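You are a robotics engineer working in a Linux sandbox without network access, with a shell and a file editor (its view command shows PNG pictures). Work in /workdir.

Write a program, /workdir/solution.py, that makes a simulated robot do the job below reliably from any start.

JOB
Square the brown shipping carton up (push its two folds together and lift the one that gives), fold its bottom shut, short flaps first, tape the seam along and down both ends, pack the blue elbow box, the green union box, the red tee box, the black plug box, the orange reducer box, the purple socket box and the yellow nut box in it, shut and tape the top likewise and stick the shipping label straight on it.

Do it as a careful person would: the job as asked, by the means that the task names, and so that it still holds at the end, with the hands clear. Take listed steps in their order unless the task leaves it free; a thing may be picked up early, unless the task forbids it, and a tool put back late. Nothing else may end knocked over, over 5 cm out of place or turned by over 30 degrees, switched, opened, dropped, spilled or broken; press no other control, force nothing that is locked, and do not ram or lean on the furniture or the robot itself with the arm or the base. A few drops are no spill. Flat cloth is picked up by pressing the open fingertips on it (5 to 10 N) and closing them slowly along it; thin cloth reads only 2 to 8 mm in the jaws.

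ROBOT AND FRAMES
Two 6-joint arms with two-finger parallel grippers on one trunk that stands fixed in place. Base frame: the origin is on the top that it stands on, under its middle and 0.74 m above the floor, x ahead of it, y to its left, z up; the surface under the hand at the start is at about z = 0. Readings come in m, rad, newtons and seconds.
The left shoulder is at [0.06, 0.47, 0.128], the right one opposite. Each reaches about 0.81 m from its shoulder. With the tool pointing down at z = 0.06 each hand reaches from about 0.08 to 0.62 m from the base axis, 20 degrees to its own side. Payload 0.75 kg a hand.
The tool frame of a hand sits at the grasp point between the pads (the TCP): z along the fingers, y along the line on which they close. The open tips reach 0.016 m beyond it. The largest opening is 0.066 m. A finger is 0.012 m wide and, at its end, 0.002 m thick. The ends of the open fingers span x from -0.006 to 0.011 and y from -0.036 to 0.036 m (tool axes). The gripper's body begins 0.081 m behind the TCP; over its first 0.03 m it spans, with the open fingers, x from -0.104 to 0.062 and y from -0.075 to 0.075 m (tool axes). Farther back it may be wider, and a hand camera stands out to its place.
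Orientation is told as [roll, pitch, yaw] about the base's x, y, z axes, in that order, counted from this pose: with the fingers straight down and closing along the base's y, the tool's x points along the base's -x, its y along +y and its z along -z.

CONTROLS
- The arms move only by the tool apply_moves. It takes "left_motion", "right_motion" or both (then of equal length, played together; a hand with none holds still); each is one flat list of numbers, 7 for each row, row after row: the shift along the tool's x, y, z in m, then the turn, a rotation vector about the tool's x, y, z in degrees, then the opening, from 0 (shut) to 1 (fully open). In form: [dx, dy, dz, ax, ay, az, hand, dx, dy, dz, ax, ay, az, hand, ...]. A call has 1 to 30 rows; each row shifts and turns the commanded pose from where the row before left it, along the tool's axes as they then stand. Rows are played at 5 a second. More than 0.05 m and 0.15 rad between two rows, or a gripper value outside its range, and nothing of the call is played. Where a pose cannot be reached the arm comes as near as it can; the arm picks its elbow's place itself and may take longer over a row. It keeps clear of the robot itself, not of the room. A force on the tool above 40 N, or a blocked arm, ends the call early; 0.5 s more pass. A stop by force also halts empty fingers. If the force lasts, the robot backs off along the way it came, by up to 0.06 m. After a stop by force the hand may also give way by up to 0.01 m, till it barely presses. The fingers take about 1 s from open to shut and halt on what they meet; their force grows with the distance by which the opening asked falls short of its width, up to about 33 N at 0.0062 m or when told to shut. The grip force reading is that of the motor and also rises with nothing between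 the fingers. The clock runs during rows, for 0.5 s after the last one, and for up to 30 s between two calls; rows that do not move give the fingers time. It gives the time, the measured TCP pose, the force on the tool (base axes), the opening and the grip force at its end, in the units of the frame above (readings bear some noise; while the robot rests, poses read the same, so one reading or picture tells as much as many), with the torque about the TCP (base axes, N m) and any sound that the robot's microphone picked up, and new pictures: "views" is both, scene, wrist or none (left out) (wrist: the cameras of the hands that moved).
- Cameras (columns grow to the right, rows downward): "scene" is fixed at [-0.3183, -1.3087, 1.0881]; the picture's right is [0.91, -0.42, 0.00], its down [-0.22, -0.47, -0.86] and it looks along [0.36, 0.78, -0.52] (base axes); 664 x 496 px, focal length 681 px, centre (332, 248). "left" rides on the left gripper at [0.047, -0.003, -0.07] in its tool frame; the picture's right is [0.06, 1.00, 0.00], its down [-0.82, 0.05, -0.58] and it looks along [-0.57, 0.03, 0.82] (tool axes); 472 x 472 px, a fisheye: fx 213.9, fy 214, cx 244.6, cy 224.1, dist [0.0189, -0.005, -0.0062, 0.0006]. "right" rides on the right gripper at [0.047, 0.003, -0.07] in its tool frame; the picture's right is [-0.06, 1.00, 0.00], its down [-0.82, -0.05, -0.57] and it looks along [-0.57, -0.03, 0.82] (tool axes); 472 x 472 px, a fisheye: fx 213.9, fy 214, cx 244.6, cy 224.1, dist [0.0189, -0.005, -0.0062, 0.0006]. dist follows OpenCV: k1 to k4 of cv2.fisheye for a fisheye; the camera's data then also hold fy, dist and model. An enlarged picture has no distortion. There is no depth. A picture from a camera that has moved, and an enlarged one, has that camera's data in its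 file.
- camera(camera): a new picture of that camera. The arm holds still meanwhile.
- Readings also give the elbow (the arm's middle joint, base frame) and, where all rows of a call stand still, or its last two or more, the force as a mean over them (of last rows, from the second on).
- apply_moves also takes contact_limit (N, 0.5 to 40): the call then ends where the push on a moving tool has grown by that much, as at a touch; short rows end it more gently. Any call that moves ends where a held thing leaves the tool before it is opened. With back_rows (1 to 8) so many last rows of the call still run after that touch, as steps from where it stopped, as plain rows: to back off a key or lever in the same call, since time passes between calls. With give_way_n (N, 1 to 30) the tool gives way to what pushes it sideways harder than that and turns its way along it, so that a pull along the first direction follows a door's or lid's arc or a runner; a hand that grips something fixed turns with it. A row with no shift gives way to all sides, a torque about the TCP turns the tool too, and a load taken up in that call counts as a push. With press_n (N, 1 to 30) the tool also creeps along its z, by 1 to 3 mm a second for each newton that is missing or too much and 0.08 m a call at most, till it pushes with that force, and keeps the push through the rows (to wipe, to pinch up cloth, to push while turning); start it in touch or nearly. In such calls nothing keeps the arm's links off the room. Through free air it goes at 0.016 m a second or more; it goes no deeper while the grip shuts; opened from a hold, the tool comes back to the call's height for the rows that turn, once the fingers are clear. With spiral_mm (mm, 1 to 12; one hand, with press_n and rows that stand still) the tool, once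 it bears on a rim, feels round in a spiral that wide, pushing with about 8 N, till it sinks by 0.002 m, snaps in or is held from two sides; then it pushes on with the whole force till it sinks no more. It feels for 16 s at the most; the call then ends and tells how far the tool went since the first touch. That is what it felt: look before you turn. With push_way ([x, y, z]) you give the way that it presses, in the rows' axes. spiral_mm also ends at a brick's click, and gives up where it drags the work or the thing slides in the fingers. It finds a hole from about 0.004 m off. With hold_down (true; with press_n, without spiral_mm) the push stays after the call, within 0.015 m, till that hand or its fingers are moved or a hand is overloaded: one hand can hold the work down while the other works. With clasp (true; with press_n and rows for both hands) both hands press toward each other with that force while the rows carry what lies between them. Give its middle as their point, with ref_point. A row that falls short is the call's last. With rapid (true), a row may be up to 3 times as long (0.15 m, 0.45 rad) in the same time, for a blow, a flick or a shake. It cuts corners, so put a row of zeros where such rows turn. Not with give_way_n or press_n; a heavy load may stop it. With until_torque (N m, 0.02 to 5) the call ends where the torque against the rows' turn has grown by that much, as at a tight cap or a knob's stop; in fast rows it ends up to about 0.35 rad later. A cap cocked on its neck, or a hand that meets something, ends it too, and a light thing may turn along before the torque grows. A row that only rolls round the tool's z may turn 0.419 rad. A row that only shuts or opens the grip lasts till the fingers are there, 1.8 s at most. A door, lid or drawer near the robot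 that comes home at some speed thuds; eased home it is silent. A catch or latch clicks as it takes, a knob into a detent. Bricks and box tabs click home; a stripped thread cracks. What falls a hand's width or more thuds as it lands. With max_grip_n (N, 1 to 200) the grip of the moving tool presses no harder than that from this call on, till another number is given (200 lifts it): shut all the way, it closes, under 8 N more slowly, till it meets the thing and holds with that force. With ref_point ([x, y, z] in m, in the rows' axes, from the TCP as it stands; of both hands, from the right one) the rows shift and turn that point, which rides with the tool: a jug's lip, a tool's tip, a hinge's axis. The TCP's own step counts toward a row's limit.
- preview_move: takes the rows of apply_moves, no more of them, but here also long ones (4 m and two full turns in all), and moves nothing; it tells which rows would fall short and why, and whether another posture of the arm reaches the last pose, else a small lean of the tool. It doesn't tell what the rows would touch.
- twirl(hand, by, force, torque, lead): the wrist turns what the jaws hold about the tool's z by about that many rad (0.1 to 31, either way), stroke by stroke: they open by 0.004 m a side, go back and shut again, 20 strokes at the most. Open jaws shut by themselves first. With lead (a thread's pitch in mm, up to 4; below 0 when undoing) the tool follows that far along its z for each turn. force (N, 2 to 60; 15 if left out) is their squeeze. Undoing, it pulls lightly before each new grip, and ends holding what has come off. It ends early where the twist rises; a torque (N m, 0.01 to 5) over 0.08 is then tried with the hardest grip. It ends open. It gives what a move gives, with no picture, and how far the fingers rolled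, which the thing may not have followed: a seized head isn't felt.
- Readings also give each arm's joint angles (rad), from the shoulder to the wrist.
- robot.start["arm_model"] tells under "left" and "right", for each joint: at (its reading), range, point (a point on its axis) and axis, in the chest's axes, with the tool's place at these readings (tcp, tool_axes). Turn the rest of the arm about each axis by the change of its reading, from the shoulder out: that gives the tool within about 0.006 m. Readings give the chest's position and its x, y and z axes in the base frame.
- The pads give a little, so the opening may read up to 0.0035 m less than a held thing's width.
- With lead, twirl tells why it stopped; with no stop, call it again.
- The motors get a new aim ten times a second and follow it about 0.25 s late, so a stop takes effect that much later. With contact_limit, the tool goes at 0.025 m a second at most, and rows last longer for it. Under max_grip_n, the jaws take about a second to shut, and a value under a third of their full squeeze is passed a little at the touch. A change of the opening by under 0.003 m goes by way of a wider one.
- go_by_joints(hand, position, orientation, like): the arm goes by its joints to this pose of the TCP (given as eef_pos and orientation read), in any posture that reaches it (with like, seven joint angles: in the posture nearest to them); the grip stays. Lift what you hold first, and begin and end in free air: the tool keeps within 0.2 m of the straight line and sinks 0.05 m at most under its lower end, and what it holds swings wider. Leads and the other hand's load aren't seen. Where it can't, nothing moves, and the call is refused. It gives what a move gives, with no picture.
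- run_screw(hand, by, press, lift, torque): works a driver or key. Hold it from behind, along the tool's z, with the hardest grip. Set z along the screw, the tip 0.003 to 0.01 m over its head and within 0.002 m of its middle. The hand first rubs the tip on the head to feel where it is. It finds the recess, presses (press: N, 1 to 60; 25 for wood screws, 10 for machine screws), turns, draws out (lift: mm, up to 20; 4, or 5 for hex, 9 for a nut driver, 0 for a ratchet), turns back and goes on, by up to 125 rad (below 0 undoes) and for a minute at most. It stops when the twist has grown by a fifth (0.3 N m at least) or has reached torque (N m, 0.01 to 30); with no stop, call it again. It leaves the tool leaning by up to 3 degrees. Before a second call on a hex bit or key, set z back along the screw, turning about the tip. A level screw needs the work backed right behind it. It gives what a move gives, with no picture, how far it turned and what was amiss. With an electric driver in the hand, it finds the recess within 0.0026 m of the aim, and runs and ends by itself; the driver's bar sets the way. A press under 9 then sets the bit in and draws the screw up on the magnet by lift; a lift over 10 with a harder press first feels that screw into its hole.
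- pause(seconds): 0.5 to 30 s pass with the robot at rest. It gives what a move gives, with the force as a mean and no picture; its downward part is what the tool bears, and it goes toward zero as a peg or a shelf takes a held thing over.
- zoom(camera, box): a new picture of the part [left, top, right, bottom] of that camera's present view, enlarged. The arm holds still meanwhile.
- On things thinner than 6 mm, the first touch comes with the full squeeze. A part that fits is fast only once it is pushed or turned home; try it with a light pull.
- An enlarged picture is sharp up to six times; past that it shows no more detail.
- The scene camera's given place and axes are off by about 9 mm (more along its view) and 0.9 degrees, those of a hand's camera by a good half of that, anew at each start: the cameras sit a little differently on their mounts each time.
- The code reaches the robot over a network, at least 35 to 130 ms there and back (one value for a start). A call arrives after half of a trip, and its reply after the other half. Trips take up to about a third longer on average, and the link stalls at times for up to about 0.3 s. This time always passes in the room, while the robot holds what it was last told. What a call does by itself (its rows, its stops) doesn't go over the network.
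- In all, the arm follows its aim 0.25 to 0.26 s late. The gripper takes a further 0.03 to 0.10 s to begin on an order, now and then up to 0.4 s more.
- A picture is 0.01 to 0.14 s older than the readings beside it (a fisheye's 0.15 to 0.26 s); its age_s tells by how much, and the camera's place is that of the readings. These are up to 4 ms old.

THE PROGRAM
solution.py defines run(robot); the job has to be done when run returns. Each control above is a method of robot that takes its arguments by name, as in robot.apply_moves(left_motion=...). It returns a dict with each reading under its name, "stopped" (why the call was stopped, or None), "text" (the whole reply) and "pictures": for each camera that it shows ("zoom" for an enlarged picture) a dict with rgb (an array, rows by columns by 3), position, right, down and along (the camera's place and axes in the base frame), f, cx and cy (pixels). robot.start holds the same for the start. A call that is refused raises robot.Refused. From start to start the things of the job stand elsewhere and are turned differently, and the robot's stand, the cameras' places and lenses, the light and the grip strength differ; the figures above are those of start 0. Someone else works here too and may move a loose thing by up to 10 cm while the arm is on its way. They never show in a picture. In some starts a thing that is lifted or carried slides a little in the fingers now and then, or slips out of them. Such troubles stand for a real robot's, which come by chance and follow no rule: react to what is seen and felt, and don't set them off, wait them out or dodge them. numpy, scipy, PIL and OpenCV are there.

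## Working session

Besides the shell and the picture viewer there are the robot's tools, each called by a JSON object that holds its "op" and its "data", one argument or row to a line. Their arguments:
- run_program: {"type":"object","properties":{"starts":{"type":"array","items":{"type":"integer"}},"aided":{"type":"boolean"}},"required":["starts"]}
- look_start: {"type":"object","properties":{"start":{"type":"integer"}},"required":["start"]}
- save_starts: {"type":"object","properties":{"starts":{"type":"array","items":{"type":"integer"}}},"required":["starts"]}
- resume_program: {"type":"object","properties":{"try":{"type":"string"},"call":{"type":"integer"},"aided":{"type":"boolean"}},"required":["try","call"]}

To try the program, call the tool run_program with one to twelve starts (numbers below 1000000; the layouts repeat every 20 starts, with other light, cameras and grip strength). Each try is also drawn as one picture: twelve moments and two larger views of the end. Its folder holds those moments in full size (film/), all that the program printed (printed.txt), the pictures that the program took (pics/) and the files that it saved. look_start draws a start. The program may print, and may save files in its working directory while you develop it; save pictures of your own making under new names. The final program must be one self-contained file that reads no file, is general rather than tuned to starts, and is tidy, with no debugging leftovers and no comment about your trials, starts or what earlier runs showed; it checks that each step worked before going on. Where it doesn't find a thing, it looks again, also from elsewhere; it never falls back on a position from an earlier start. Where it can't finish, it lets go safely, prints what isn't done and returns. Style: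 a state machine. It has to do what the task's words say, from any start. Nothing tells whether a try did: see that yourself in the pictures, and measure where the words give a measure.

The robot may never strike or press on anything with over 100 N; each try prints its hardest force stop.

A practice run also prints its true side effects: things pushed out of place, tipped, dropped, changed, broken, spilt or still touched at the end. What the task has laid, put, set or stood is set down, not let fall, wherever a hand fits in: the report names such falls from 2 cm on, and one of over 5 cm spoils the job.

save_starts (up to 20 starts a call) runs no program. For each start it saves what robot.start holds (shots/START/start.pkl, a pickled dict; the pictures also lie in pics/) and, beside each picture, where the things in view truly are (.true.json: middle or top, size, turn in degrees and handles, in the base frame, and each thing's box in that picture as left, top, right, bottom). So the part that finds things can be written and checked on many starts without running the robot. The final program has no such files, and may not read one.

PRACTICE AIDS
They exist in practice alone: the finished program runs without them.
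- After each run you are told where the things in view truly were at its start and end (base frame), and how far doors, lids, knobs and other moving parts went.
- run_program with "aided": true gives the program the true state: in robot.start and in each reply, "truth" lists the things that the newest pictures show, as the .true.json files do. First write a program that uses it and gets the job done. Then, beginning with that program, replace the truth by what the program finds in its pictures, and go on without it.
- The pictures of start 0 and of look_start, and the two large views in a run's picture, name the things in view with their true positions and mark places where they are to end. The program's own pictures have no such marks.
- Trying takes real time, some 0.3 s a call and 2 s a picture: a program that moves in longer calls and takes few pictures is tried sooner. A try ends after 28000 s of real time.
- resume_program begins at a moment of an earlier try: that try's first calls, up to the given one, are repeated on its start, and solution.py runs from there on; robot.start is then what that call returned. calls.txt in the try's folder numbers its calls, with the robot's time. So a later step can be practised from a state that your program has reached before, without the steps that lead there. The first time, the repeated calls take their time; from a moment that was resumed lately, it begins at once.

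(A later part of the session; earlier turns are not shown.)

```bash
cd /workdir; cat dev/lg.sh dev/tl.sh; grep -H "TROUBLE" runs/091_start*/log.txt | sed 's/runs.091_//; s/log.txt://; s/ (the readings.*//' | cut -c1-260; grep -H "grasp \|cover\|label \[" runs/091_start*/log.txt | sed 's/runs.091_//; s/log.txt://' | cut -c1-70 | awk '{printf "%s | ", $0} END {print ""}' | tr -s ' '
```

```text
#!/bin/bash
# lg.sh run_start from to [width] : compact log lines between call numbers
awk -v a=${2:-0} -v b=${3:-99999} '{n=substr($1,2)+0; if(n>=a&&n<=b)print}' /workdir/runs/$1/log.txt | sed -e 's/TRUE None yawNone tiltNone aNone//; s/TRUE None/T/; s/TRUE/T/; s/yawNone tiltNone//; s/aNone//; s/  */ /g; s/\[ /[/g; s/hardest press of base, trunk or arm so far/HP/; s/the readings are from after the stop//g; s/the commanded pose is now the measured one//g' | grep -v "apply_moves stops so far: [0-9]* *$" | cut -c1-${4:-170}
#!/bin/bash
# tl.sh run_start pattern before after : log lines round the first match
n=$(grep -m${5:-1} -n "$2" /workdir/runs/$1/log.txt | tail -1 | cut -d: -f1); sed -n "$((n-$3)),$((n+$4))p" /workdir/runs/$1/log.txt | sed -e 's/TRUE None yawNone tiltNone aNone//; s/TRUE None/T/; s/TRUE/T/; s/yawNone tiltNone//; s/aNone//; s/  */ /g; s/\[ /[/g; s/ tilt90//; s/ [a-z]B[0-9]*//g; s/the readings are from after the stop.*//; s/ < script_run:[0-9]*//; s/:[0-9][0-9]* </ </g; s/the force on the tool passed its limit//' | grep -v "snap \|stops so far" | cut -c1-${W:-150}
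start40/#527 t974 TROUBLE follow:1331 < run:1700 < script_run:3574 < pick_gun:2708 < do_take_gun:3263 :: a move was stopped: stopped in row 8 (right hand): the force on the tool passed its limit at 46 N
start41/#123 t224 TROUBLE follow:1331 < run:1700 < script_run:3574 < pop:2353 < square:2376 < do_square:3243 :: a move was stopped: stopped in row 3 (right hand): the force on the tool passed its limit at 40 N
start41/#146 t261 TROUBLE follow:1331 < run:1700 < script_run:3574 < pop:2353 < square:2376 < do_square:3243 :: a move was stopped: stopped in row 3 (right hand): the force on the tool passed its limit at 40 N
start41/#175 t309 TROUBLE follow:1331 < run:1700 < script_run:3574 < pop:2353 < square:2376 < do_square:3243 :: a move was stopped: stopped in row 3 (right hand): the force on the tool passed its limit at 40 N
start41/#192 t343 TROUBLE follow:1331 < run:1700 < script_run:3574 < pop:2353 < square:2376 < do_square:3243 :: a move was stopped: stopped in row 3 (right hand): the force on the tool passed its limit at 40 N
start41/#332 t648 TROUBLE choose:1254 < prepare:1840 < tape:2810 < do_tape:3269 :: the right arm has no way to do this
start41/#333 t652 TROUBLE choose:1254 < prepare:1840 < put_gun_back:2744 < do_return_gun:3276 :: the right arm has no way to do this
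start41/#334 t654 TROUBLE choose:1254 < prepare:1840 < put_gun_back:2744 < do_return_gun:3276 :: the right arm has no way to do this
start41/#335 t655 TROUBLE choose:1254 < prepare:1840 < put_gun_back:2744 < do_return_gun:3276 :: the right arm has no way to do this
start41/#336 t657 TROUBLE choose:1254 < prepare:1840 < put_gun_back:2744 < do_return_gun:3276 :: the right arm has no way to do this
start41/#337 t658 TROUBLE choose:1254 < prepare:1840 < put_gun_back:2744 < do_return_gun:3276 :: the right arm has no way to do this
start42/#249 t487 TROUBLE choose:1254 < prepare:1840 < tape:2810 < do_tape:3269 :: the right arm has no way to do this
start42/#562 t1057 TROUBLE choose:1254 < prepare:1840 < tape:2810 < do_tape:3269 :: the right arm has no way to do this
start43/#288 t624 TROUBLE follow:1331 < run:1700 < script_run:3574 < carry_carton:2933 < do_turn_over:3293 :: a move was stopped: stopped in row 22 (right hand): the force on the tool passed its limit at 40 N
start43/#341 t734 TROUBLE check_loads:1310 < play:1297 < follow:1329 < run:1700 < script_run:3574 < pick_box:2081 < take_box_aside:2061 < pack_box:3071 < do_pack:3314 :: the blue slipped out of the fingers
start43/#376 t779 TROUBLE run:1704 < script_run:3574 < pack_box:3076 < do_pack:3314 :: the left hand jammed at 'above'
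start43/#401 t824 TROUBLE run:1704 < script_run:3574 < pack_box:3076 < do_pack:3314 :: the left hand jammed at 'above'
start43/#431 t867 TROUBLE run:1704 < script_run:3574 < pack_box:3076 < do_pack:3314 :: the left hand jammed at 'above'
start43/#455 t899 TROUBLE run:1704 < script_run:3574 < pack_box:3076 < do_pack:3314 :: the left hand jammed at 'above'
start43/#463 t908 TROUBLE run:1704 < script_run:3574 < pack_box:3076 < do_pack:3314 :: the left hand jammed at 'above'
start43/#573 t1079 TROUBLE follow:1331 < run:1700 < script_run:3574 < shut_front:2607 < fold_next:2657 < do_fold:3259 :: a move was stopped: stopped in row 16 (right hand): the arm was blocked (hand on something outside); the commanded pose is now the measured
start44/#204 t438 TROUBLE do_check_tape:3287 :: the tape has gaps
start44/#316 t688 TROUBLE check_loads:1310 < play:1297 < run_plan:1396 < <genexpr>:1385 < travel:1385 < go:1741 < prepare:1841 < pack_box:3075 < do_pack:3314 :: the green slipped out of the fingers
start44/#330 t707 TROUBLE follow:1331 < run:1700 < script_run:3574 < pick_box:2069 < pack_box:3072 < do_pack:3314 :: a move was stopped: stopped in row 5 (left hand): the force on the tool passed its limit at 48 N
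start44/#344 t725 TROUBLE follow:1331 < run:1700 < script_run:3574 < pick_box:2069 < pack_box:3072 < do_pack:3314 :: a move was stopped: stopped in row 5 (left hand): the force on the tool passed its limit at 57 N
start44/#357 t741 TROUBLE follow:1331 < run:1700 < script_run:3574 < pick_box:2069 < pack_box:3072 < do_pack:3314 :: a move was stopped: stopped in row 5 (left hand): the force on the tool passed its limit at 52 N
start44/#370 t755 TROUBLE follow:1331 < run:1700 < script_run:3574 < pick_box:2069 < pack_box:3072 < do_pack:3314 :: a move was stopped: stopped in row 5 (left hand): the force on the tool passed its limit at 52 N
start45/#65 t128 TROUBLE check_loads:1310 < play:1297 < follow:1329 < run:1700 < script_run:3574 < pick_box:2081 < take_box_aside:2061 < clear_boxes:2183 < make_room:2296 < do_make_room:3238 :: the purple slipped out of the fingers
start45/#395 t764 TROUBLE run:1704 < script_run:3574 < pack_box:3076 < do_pack:3314 :: the left hand jammed at 'above'
start45/#481 t890 TROUBLE check_loads:1310 < play:1297 < follow:1329 < run:1700 < script_run:3574 < pick_box:2081 < pack_box:3072 < do_pack:3314 :: the yellow slipped out of the fingers
start45/#498 t910 TROUBLE run:1704 < script_run:3574 < pick_box:2069 < pack_box:3072 < do_pack:3314 :: the left hand jammed at 'down'
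start45/#661 t1197 TROUBLE do_check_tape:3287 :: the tape has gaps
start45/#717 t1314 TROUBLE do_check_tape:3287 :: the tape has gaps
start46/#284 t585 TROUBLE choose:1254 < prepare:1840 < put_gun_back:2744 < do_return_gun:3276 :: the right arm has no way to do this
start46/#284 t585 TROUBLE choose:1254 < prepare:1840 < put_gun_back:2744 < do_return_gun:3276 :: the right arm has no way to do this
start46/#284 t585 TROUBLE choose:1254 < prepare:1840 < put_gun_back:2744 < do_return_gun:3276 :: the right arm has no way to do this
start46/#284 t585 TROUBLE choose:1254 < prepare:1840 < put_gun_back:2744 < do_return_gun:3276 :: the right arm has no way to do this
start46/#284 t585 TROUBLE choose:1254 < prepare:1840 < put_gun_back:2744 < do_return_gun:3276 :: the right arm has no way to do this
start48/#302 t634 TROUBLE follow:1331 < run:1700 < script_run:3574 < carry_carton:2934 < do_turn_over:3293 :: a move was stopped: stopped in row 3 (right hand): the force on the tool passed its limit at 42 N
start48/#355 t730 TROUBLE do_splay:3303 :: the long flaps do not stay open
start48/#436 t889 TROUBLE prepare:1851 < bend_long:2559 < do_splay:3301 :: the carton does not stay in one place
start48/#500 t1079 TROUBLE prepare:1851 < carry_carton:2920 < suit_carton_to:2997 < do_splay:3300 :: the carton does not stay in one place
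start48/#585 t1211 TROUBLE prepare:1851 < bend_long:2559 < do_splay:3301 :: the carton does not stay in one place
start48/#677 t1399 TROUBLE prepare:1851 < bend_long:2559 < do_splay:3301 :: the carton does not stay in one place
start49/#70 t143 TROUBLE check_loads:1310 < play:1297 < run_plan:1396 < <genexpr>:1385 < travel:1385 < go:1741 < park_box:2142 < take_box_aside:2062 < clear_boxes:2183 < make_room:2296 < do_make_room:3238 :: the blue slipped out of the fingers
start49/#554 t1041 TROUBLE do_check_tape:3287 :: the tape has gaps
start51/#163 t315 TROUBLE square:2394 < do_square:3243 :: the carton did not stay square
start51/#168 t322 TROUBLE choose:1254 < prepare:1840 < square:2370 < do_square:3243 :: the right arm has no way to do this
start51/#173 t325 TROUBLE choose:1254 < prepare:1840 < square:2370 < do_square:3243 :: the right arm has no way to do this
start51/#178 t329 TROUBLE choose:1254 < prepare:1840 < square:2370 < do_square:3243 :: the right arm has no way to do this
start51/#183 t332 TROUBLE choose:1254 < prepare:1840 < square:2370 < do_square:3243 :: the right arm has no way to do this
start59/#374 t714 TROUBLE run:1704 < script_run:3574 < pack_box:3076 < do_pack:3314 :: the left hand jammed at 'above'
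start59/#398 t752 TROUBLE run:1704 < script_run:3574 < pack_box:3076 < do_pack:3314 :: the left hand jammed at 'above'
start59/#424 t793 TROUBLE run:1704 < script_run:3574 < pack_box:3076 < do_pack:3314 :: the left hand jammed at 'above'
start59/#431 t800 TROUBLE run:1704 < script_run:3574 < pack_box:3076 < do_pack:3314 :: the left hand jammed at 'above'
start40/#275 t526 grasp 31.0 | start40/#315 t606 cover [1. 1. 1.] | start40/#527 t974 ===== recover cpu 90 pics 198 real 1305 | start40/#547 t1008 grasp 30.9 | start40/#587 t1086 cover [1. 1. 1.] | start40/#627 t1157 label [0.41 0.004] [ 0.364 -0.068 0.106 0.856 | start41/#123 t224 ===== recover cpu 19 pics 48 real 301 | start41/#146 t261 ===== recover cpu 22 pics 56 real 352 | start41/#175 t309 ===== recover cpu 29 pics 66 real 427 | start41/#192 t343 ===== recover cpu 37 pics 72 real 468 | start41/#325 t632 grasp 22.0 | start41/#332 t648 ===== recover cpu 61 pics 122 real 848 | start41/#333 t652 ===== recover cpu 61 pics 122 real 851 | start41/#334 t654 ===== recover cpu 61 pics 122 real 852 | start41/#335 t655 ===== recover cpu 61 pics 122 real 854 | start41/#336 t657 ===== recover cpu 61 pics 122 real 856 | start41/#337 t658 ===== recover cpu 61 pics 122 real 857 | start42/#242 t470 grasp 26.3 | start42/#249 t487 ===== recover cpu 38 pics 91 real 646 | start42/#284 t559 grasp 26.9 | start42/#328 t654 cover [1. 1. 1.] | start42/#555 t1038 grasp 26.9 | start42/#562 t1057 ===== recover cpu 74 pics 210 real 1394 | start42/#597 t1128 grasp 27.1 | start42/#638 t1223 cover [1. 1. 1.] | start42/#679 t1298 label [0.434 0.004] [ 0.364 -0.068 0.106 0.906 | start43/#229 t480 grasp 27.5 | start43/#278 t577 cover [1. 1. 1.] | start43/#288 t624 ===== recover cpu 64 pics 104 real 822 | start43/#341 t734 ===== recover cpu 75 pics 125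 real 962 | start43/#376 t779 ===== recover cpu 78 pics 140 real 1024 | start43/#401 t824 ===== recover cpu 82 pics 150 real 1083 | start43/#431 t867 ===== recover cpu 85 pics 164 real 1145 | start43/#455 t899 ===== recover cpu 87 pics 174 real 1190 | start43/#463 t908 ===== recover cpu 88 pics 178 real 1207 | start43/#573 t1079 ===== recover cpu 105 pics 220 real 1430 | start43/#609 t1162 grasp 27.3 | start43/#671 t1302 cover [1. 1. 1.] | start43/#715 t1388 label [0.663 0.001] [ 0.33 -0.102 0.108 0.727 | start44/#164 t350 grasp 26.3 | start44/#204 t438 cover [1. 1. 0.43] | start44/#204 t438 ===== recover cpu 28 pics 72 real 594 | start44/#220 t468 grasp 26.3 | start44/#262 t554 cover [1. 1. 1.] | start44/#316 t688 ===== recover cpu 80 pics 113 real 942 | start44/#330 t707 ===== recover cpu 84 pics 120 real 970 | start44/#344 t725 ===== recover cpu 85 pics 127 real 997 | start44/#357 t741 ===== recover cpu 88 pics 134 real 1020 | start44/#370 t755 ===== recover cpu 89 pics 141 real 1040 | start45/#65 t128 ===== recover cpu 14 pics 26 real 166 | start45/#294 t530 grasp 32.8 | start45/#338 t624 cover [1. 1. 1.] | start45/#395 t764 ===== recover cpu 98 pics 150 real 1052 | start45/#481 t890 ===== recover cpu 108 pics 181 real 1220 | start45/#498 t910 ===== recover cpu 110 pics 190 real 1246 | start45/#618 t1102 grasp 33.0 | start45/#661 t1197 cover [0.95 0.57 1. ] | start45/#661 t1197 ===== recover cpu 127 pics 256 real 1636 | start45/#675 t1220 grasp 32.9 | start45/#717 t1314 cover [0.95 0.57 1. ] | start45/#717 t1314 ===== recover cpu 131 pics 276 real 1777 | start45/#731 t1337 grasp 33.0 | start45/#775 t1429 cover [0.95 0.57 1. ] | start45/#814 t1499 label [0.009 0. ] [ 0.36 -0.086 0.106 0.725 | start46/#250 t507 grasp 25.4 | start46/#284 t585 ===== recover cpu 50 pics 104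 real 767 | start46/#284 t585 ===== recover cpu 51 pics 104 real 767 | start46/#284 t585 ===== recover cpu 51 pics 104 real 768 | start46/#284 t585 ===== recover cpu 51 pics 104 real 768 | start46/#284 t585 ===== recover cpu 51 pics 104 real 768 | start48/#249 t488 grasp 26.2 | start48/#292 t577 cover [1. 1. 1.] | start48/#302 t634 ===== recover cpu 90 pics 112 real 868 | start48/#355 t730 ===== recover cpu 121 pics 145 real 1021 | start48/#436 t889 ===== recover cpu 173 pics 190 real 1248 | start48/#500 t1079 ===== recover cpu 253 pics 232 real 1516 | start48/#585 t1211 ===== recover cpu 321 pics 289 real 1727 | start48/#677 t1399 ===== recover cpu 385 pics 346 real 1973 | start49/#70 t143 ===== recover cpu 14 pics 27 real 183 | start49/#232 t461 grasp 32.8 | start49/#275 t554 cover [1. 1. 1.] | start49/#513 t958 grasp 33.1 | start49/#554 t1041 cover [0.95 0.57 1. ] | start49/#554 t1041 ===== recover cpu 75 pics 209 real 1406 | start49/#571 t1071 grasp 33.1 | start49/#612 t1160 cover [1. 1. 1.] | start49/#713 t1312 label [0.386 0.001] [ 0.342 -0.1 0.107 0.629 | start51/#163 t315 ===== recover cpu 29 pics 61 real 437 | start51/#168 t322 ===== recover cpu 30 pics 64 real 446 | start51/#173 t325 ===== recover cpu 30 pics 67 real 454 | start51/#178 t329 ===== recover cpu 31 pics 70 real 463 | start51/#183 t332 ===== recover cpu 32 pics 73 real 471 | start58/#270 t521 grasp 33.5 | start58/#309 t607 cover [1. 1. 1.] | start58/#542 t1025 grasp 33.4 | start58/#585 t1117 cover [1. 1. 1.] | start58/#624 t1188 label [0.733 0.002] [ 0.378 -0.021 0.106 0.86 | start59/#216 t417 grasp 32.5 | start59/#260 t513 cover [1. 1. 1.] | start59/#374 t714 ===== recover cpu 50 pics 138 real 930 | start59/#398 t752 ===== recover cpu 52 pics 148 real 983 | start59/#424 t793 ===== recover cpu 54 pics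 158 real 1043 | start59/#431 t800 ===== recover cpu 55 pics 162 real 1056 | start59/#515 t947 grasp 33.1 | start59/#556 t1040 cover [1. 1. 1.] | start59/#596 t1114 label [0.453 0.001] [ 0.329 -0.101 0.11 0.713 | 
```

```bash
cd /workdir; wc -l src/*; cat src/m_tape.py
```

```text
   114 src/a_geometry.py
   118 src/b_arm.py
   188 src/c_things.py
   170 src/d_belief.py
   407 src/e_view.py
   429 src/f_arms.py
   246 src/g_eyes.py
   203 src/h_handwork.py
    83 src/i_survey.py
   227 src/j_boxes.py
   254 src/k_squaring.py
   219 src/l_flaps.py
   216 src/m_tape.py
   139 src/n_turning.py
    76 src/o_packing.py
   118 src/p_label.py
   230 src/y_job.py
   198 src/z_dev.py
  3635 total
# ---------------------------------------------------------------- taping

GUN_GRIP, GUN_OPENING, HANDLE = np.array([-0.054, -0.017, -0.005]), 0.046, 0.024
GUN_IN_HAND = turn(1, 25 * DEG) @ FINGERS_DOWN @ HALF_ROLL
GUN_HELD = as_state(-GUN_IN_HAND.T @ GUN_GRIP, GUN_IN_HAND.T)
GUN_UPRIGHT = np.column_stack([-Z, X, -Y])
GUN_CORNERS = np.vstack([solid.corners + place for solid, place in zip(MODELS["gun"].solids, MODELS["gun"].places)])
GUN_WAYS = [(abs(turned) / 60 + abs(swivel) / 400, turned, swivel, toward) for turned in (0, 4, -4, 8, -8, 13, -13, 18, -18)
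            for swivel, toward in ((0, -90), (0, 90), (-60, -30), (-80, 0), (65, 20))]


def gun_rising(p, G, swivel, toward):
    """Poses of the gun from lying flat to hanging free. Lifted flat it would twist in the pads,
    so it is swivelled to suit the wrist and tipped over while the bench still bears it."""
    swivelled = turn(2, swivel * DEG) @ G
    axis = cross(Z, heading(azimuth_of(swivelled[:, 0]) + toward))
    axes = [turn(2, share * swivel * DEG) @ G for share in (0, 0.33, 0.66, 1)]
    axes += [rot(axis * angle * DEG) @ swivelled for angle in (16, 32, 48, 64)]
    poses = [(p * FLAT + (0.002 - (GUN_CORNERS @ R.T)[:, 2].min()) * Z, R) for R in axes]
    return poses + [(poses[-1][0] + 0.06 * Z, axes[-1])]


class Taping(Folding):
    def gun_grip(self, hand, turned, swivel, toward):
        """Take the lying gun by its handle. Fingers that come askew keep off the roll and first squeeze the gun straight."""
        p, G = self.belief.pose("gun")
        shy = 0.0005 * max(0, -turned) * X
        first, G = p + G @ (GUN_GRIP - shy), turn(2, turned * DEG) @ G
        point, R = first + G @ shy, G @ GUN_IN_HAND
        return {"hover": [Pose(first - 0.1 * R[:, 2], R, GUN_OPENING)],
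                "down": [Pose(first - back * R[:, 2], R, GUN_OPENING) for back in (0.04, 0)],
                "straighten": [Pose(first, R, 0.0)] * 2 + [Pose(first, R, 0.034)] * 2 + [Pose(point, R, 0.034)],
                "lift": [Pose(p + G @ GUN_GRIP, G @ GUN_IN_HAND, 0.0)
                         for p, G in gun_rising(point - G @ GUN_GRIP, G, swivel, toward)]}

    def pick_gun(self):
        arms, belief = self.arms, self.belief
        self.inspect("gun", ["right"])
        p, G = belief.pose("gun")
        arms.walls[0] = max(arms.walls[0], (p + GUN_CORNERS @ G.T)[:, 0].max() + 0.03)
        lifts = [(cost, self.gun_grip("right", *way)["lift"], way) for cost, *way in GUN_WAYS]
        with belief.supposing():
            belief["gun"][:], belief.holder["gun"] = GUN_HELD, "right"
            choices = arms.rate("right", lifts, Room(arms, "right", other=False), 10, least=0.004)
        script = self.prepare("gun", self.gun_grip, {"right": [(-choice.score, *choice.option[2]) for choice in choices]})
        if "gun" not in self.dropped and (self.gun_home is None or norm(belief.pose("gun")[0] - self.gun_left_at) > 0.025):
            self.gun_home = belief.pose("gun")
            self.gun_left_at = self.gun_home[0]
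        script.run("down", step=0.015, slack=0.009)
        if script.variants["right"][0] < 0:
            script.run("straighten")
        arms.grip(right=0.0)
        if not HANDLE - 0.006 < arms.width("right") < HANDLE + 0.005:
            arms.grip(right=GUN_OPENING)
            belief.loosen("gun", JUST_FOUND)
            raise Trouble("the gun's handle was missed")
        arms.hold("gun", "right", np.zeros(6))
        belief.set("gun", GUN_HELD, [0.003, 0.0005, 0.002, 0.004, 0.01, 0.01])
        script.run("lift", step=0.012)

    def doubt_gun(self, angle):
        """The gun can pivot between the pads."""
        state = self.belief["gun"]
        self.belief.loosen("gun", [0.002, 0, 0.002])
        self.belief.stretch("gun", np.r_[cross(Y, state[:3]), 0, 0, 1] * angle * DEG)

    def gun_return(self, hand, turned, swivel, toward):
        """The way back down. A gun that has pivoted is set on its nose, and the bench turns it straight."""
        p, G = self.gun_home[0], turn(2, turned * DEG) @ self.gun_home[1]
        if toward is None:
            nose = ROLLER - GUN_WIDTH / 2 * Z
            down = [Pose(p + G @ (nose + turn(1, droop * DEG) @ (GUN_GRIP - nose)) + 0.002 * Z, G @ GUN_IN_HAND, 0.0)
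                    for droop in (75, 60, 45, 30, 15, 0)]
            hover = down[0]._replace(p=down[0].p + 0.05 * Z)
        else:
            hover, *down = [self.holding("gun", *pose) for pose in gun_rising(p, G, swivel, toward)[::-1]]
        opened = down[-1]._replace(opening=GUN_OPENING)
        return {"hover": [hover], "down": down[:1] * (8 - len(down)) + down, "open": [opened] * 2,
                "leave": [opened._replace(p=opened.p - 0.1 * opened.R[:, 2])]}

    def put_gun_back(self):
        belief = self.belief
        self.doubt_gun(6)
        ways = GUN_WAYS + [(1 + abs(turned) / 60, turned, 0, None) for turned in (0, 8, -8, 18, -18)]
        script = self.prepare("gun", self.gun_return, {"right": ways})
        script.run("down", step=0.012)
        belief.let_go("gun", JUST_FOUND)
        self.dropped.add("gun")
        belief.set("gun", as_state(self.gun_home[0], turn(2, script.variants["right"][0] * DEG) @ self.gun_home[1]), JUST_FOUND)
        script.run("open", "leave", step=0.02)
        if not self.glance("gun", ["right"]).confirms("gun"):
            self.inspect("gun", ["right"])
        self.gun_left_at = belief.pose("gun")[0]
        self.dropped.discard("gun")

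    def gun_is_home(self):
        p, G = self.belief.pose("gun")
        return norm(p - self.gun_home[0]) < 0.035 and norm(rotvec(G @ self.gun_home[1].T)) < 25 * DEG

    def gun_stroke(self, twist):
        """The roller runs up the far end, along the seam and down the near end. It hops the edges, on which it would
        catch. Against the ends the gun gives in the fingers, so there the hand is twisted further to press it on."""
        site = self.site("left")

        def at(s, z, tilt=0, twist=0):
            w = 0.002 + 0.005 * ramp(s, -0.08, -0.13)
            G = site.R @ turn(2, 1.5 * DEG * (s > END)) @ turn(1, -tilt * DEG) @ GUN_UPRIGHT
            pose = self.holding("gun", site.top(s, w, ROLLER_RADIUS + 0.001 + z) - G @ ROLLER, G)
            return pose._replace(R=rot(site.R[:, 1] * twist * DEG) @ pose.R)

        return {"hover": [at(0.17, 0.06)], "hold": [], "lower": [at(0.15, 0, 6), at(0.141, -0.052, 14)],
                "touch": [at(0.12, -0.052, 14)], "stick": [at(0.12, -0.052, 14, twist), at(0.12, -0.049, 14, twist)],
                "climb": [at(0.12, -0.048, 14, twist + 2), at(0.12, -0.013, 14, twist + 5), at(0.114, 0.014, 5)],
                "edge": [at(0.096, 0.015), at(0.093, -0.012), at(0.075, -0.012)], "aside": [],
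                "along": [at(-0.08, -0.012)], "anchor": [], "over": [at(-0.103, -0.012, 12), at(-0.118, -0.012, 18)],
                "tilt": [at(-0.132, -0.008, 26), at(-0.146, -0.008, 36)],
                "meet": [at(-0.134, -0.011, 49), at(-0.122, -0.014, 52)],
                "down": [at(-0.122, -0.014, 52, -twist - 4), at(-0.122, -0.046, 52, -twist - 4)],
                "off": [at(-0.132, -0.03, 47, -twist / 2)],
                "tear": [at(-0.15, 0.04, 25), at(-0.11, 0.08, 6)], "leave": [at(-0.06, 0.09)]}

    def steadying(self, flip, azimuth, aside, pitch):
        """The left hand first holds the flaps shut, and then the carton down."""
        site = self.site("left")
        first = np.clip(self.folds()[0].min(), 42, 90)

        def across(fold, lift=0.0):
            inward, up = swung(fold, 0.055, 0.003)
            return tip_pose(site.by_long(HALF, up + lift + 0.005, 0), site.axes(azimuth, 60, 180 * flip),
                            min(FULL_OPENING, 2 * (HALF - inward) - 0.003))

        def beside(z, out=0.0):
            return tip_pose(site.top(0.02, 0.058 + out, z), site.axes(aside, pitch, 180 * flip), 0.0)

        return {"hover": [across(first, 0.05)],
                "hold": [across(first, 0.01), across(first), across((first + 90) / 2), across(90), across(90, -0.012)],
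                "aside": [across(90, 0.02), across(90, 0.06), beside(0.06, 0.025)],
                "anchor": [beside(0.02), beside(-0.013)], "leave": [beside(0.06, 0.025)]}

    def stroking(self, hand, *variant):
        return self.gun_stroke(*variant) if hand == "right" else self.steadying(*variant)

    STROKES = {"right": [(0, 14)],
               "left": [(abs(azimuth) / 150 + abs(aside + 50) / 150 + (pitch - 45) / 150, flip, azimuth, aside, pitch)
                        for flip in (0, 1) for azimuth in (0, -12) for aside in (-50, -65, -35) for pitch in (45, 57)]}

    def tape(self):
        """One strip. The sound of the unwinding tape tells that it has taken."""
        arms = self.arms
        self.doubt_gun(8)
        script = self.prepare("carton", self.stroking, self.STROKES, UPPER_FLAPS)
        if "gun" in self.eyes.unsure:
            raise Trouble("the gun does not sit in the fingers as it should")
        self.expect_flaps(90, 90, 89, doubt=1, shift=0.006)
        script.run("hold", step=0.01, slack=0.02)
        script.run("lower", step=0.02, slack=0.015)
        arms.heard = ""
        script.run("touch", step=0.008)
        for twist in range(6, 27, 4):
            script.stages["right"] = self.gun_stroke(twist)
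            script.run("stick")
            if "rip" in arms.heard:
                break
        else:
            script.run("touch", "lower", "hover", step=0.016)
            raise Trouble("the tape did not take on the far end")
        script.run("climb", step=0.008)
        self.eyes.sealed, self.eyes.doubts = True, []
        self.doubt_gun(6)
        self.glance("gun", ["right"])
        script.stages["right"] = self.gun_stroke(twist)
        script.run("edge", step=0.008)
        script.run("aside", step=0.02)
        script.run("along", "anchor", "over", "tilt", step=0.008)
        for more in (0, 5, 10):
            script.stages["right"] = self.gun_stroke(twist + more)
            arms.heard = ""
            script.run("meet", "down", "off", step=0.008)
            if "rip" in arms.heard:
                break
        script.run("tear", "leave", step=0.016)

    def tape_cover(self, views):
        """The shares of the seam, and of a tail down either end, on which the pictures show tape."""
        site, covers = self.site("left"), []
        lines = [(Z, [site.top(s, 0) for s in np.linspace(-0.1, 0.1, 21)])]
        lines += [(end * site.R[:, 0], [site.top(end * (END + CARD / 2), 0, -z) for z in np.linspace(0.012, 0.038, 7)])
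                  for end in (1, -1)]
        for normal, line in lines:
            points = np.array(line)[:, None] + np.array([-0.04, -0.011, 0.011, 0.04])[:, None] * site.R[:, 1]
            taped = np.zeros(len(line), bool)
            for view in views:
                pixels = view.pixels(points)
                rgb = view.sample(pixels)
                seen = (view.shows(pixels) & (unit(view.p - points) @ normal > 0.25) & (robot_likeness(rgb) < 0.5)).all(axis=1)
                tint = np.log(rgb[..., 0] + 0.02) - np.log(rgb[..., 2] + 0.02)
                taped |= seen & (np.abs(tint[:, [1, 2]] - tint[:, [0, 3]]).min(axis=1) > 0.17)
            covers.append(taped.mean())
        return covers

    def tape_holds(self):
        """Look at the carton from both ends: does tape run all along the seam and down the ends?"""
        options = {}
        for h in HANDS:
            site = self.site(h)
            options[h] = [(abs(aside) / 120 + abs(pitch - 45) / 80 + abs(distance - 0.22) * 4,
                           [vantage(site.top(-END, 0), azimuth_of(site.R[:, 0]) + aside, pitch, distance)])
                          for aside in (0, 20, -20, 40, -40) for pitch in (45, 35, 55) for distance in (0.22, 0.17)]
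        self.go(self.arms.choose(options, other=False))
        views = [self.eyes.look(h) for h in HANDS] + [self.eyes.close_up(self.belief.pose("carton")[0], 0.24)]
        if not self.eyes.study(views).confirms("carton"):
            self.eyes.sealed = False
            raise Trouble("the carton is not as expected")
        return min(self.tape_cover(views)) > 0.84
```

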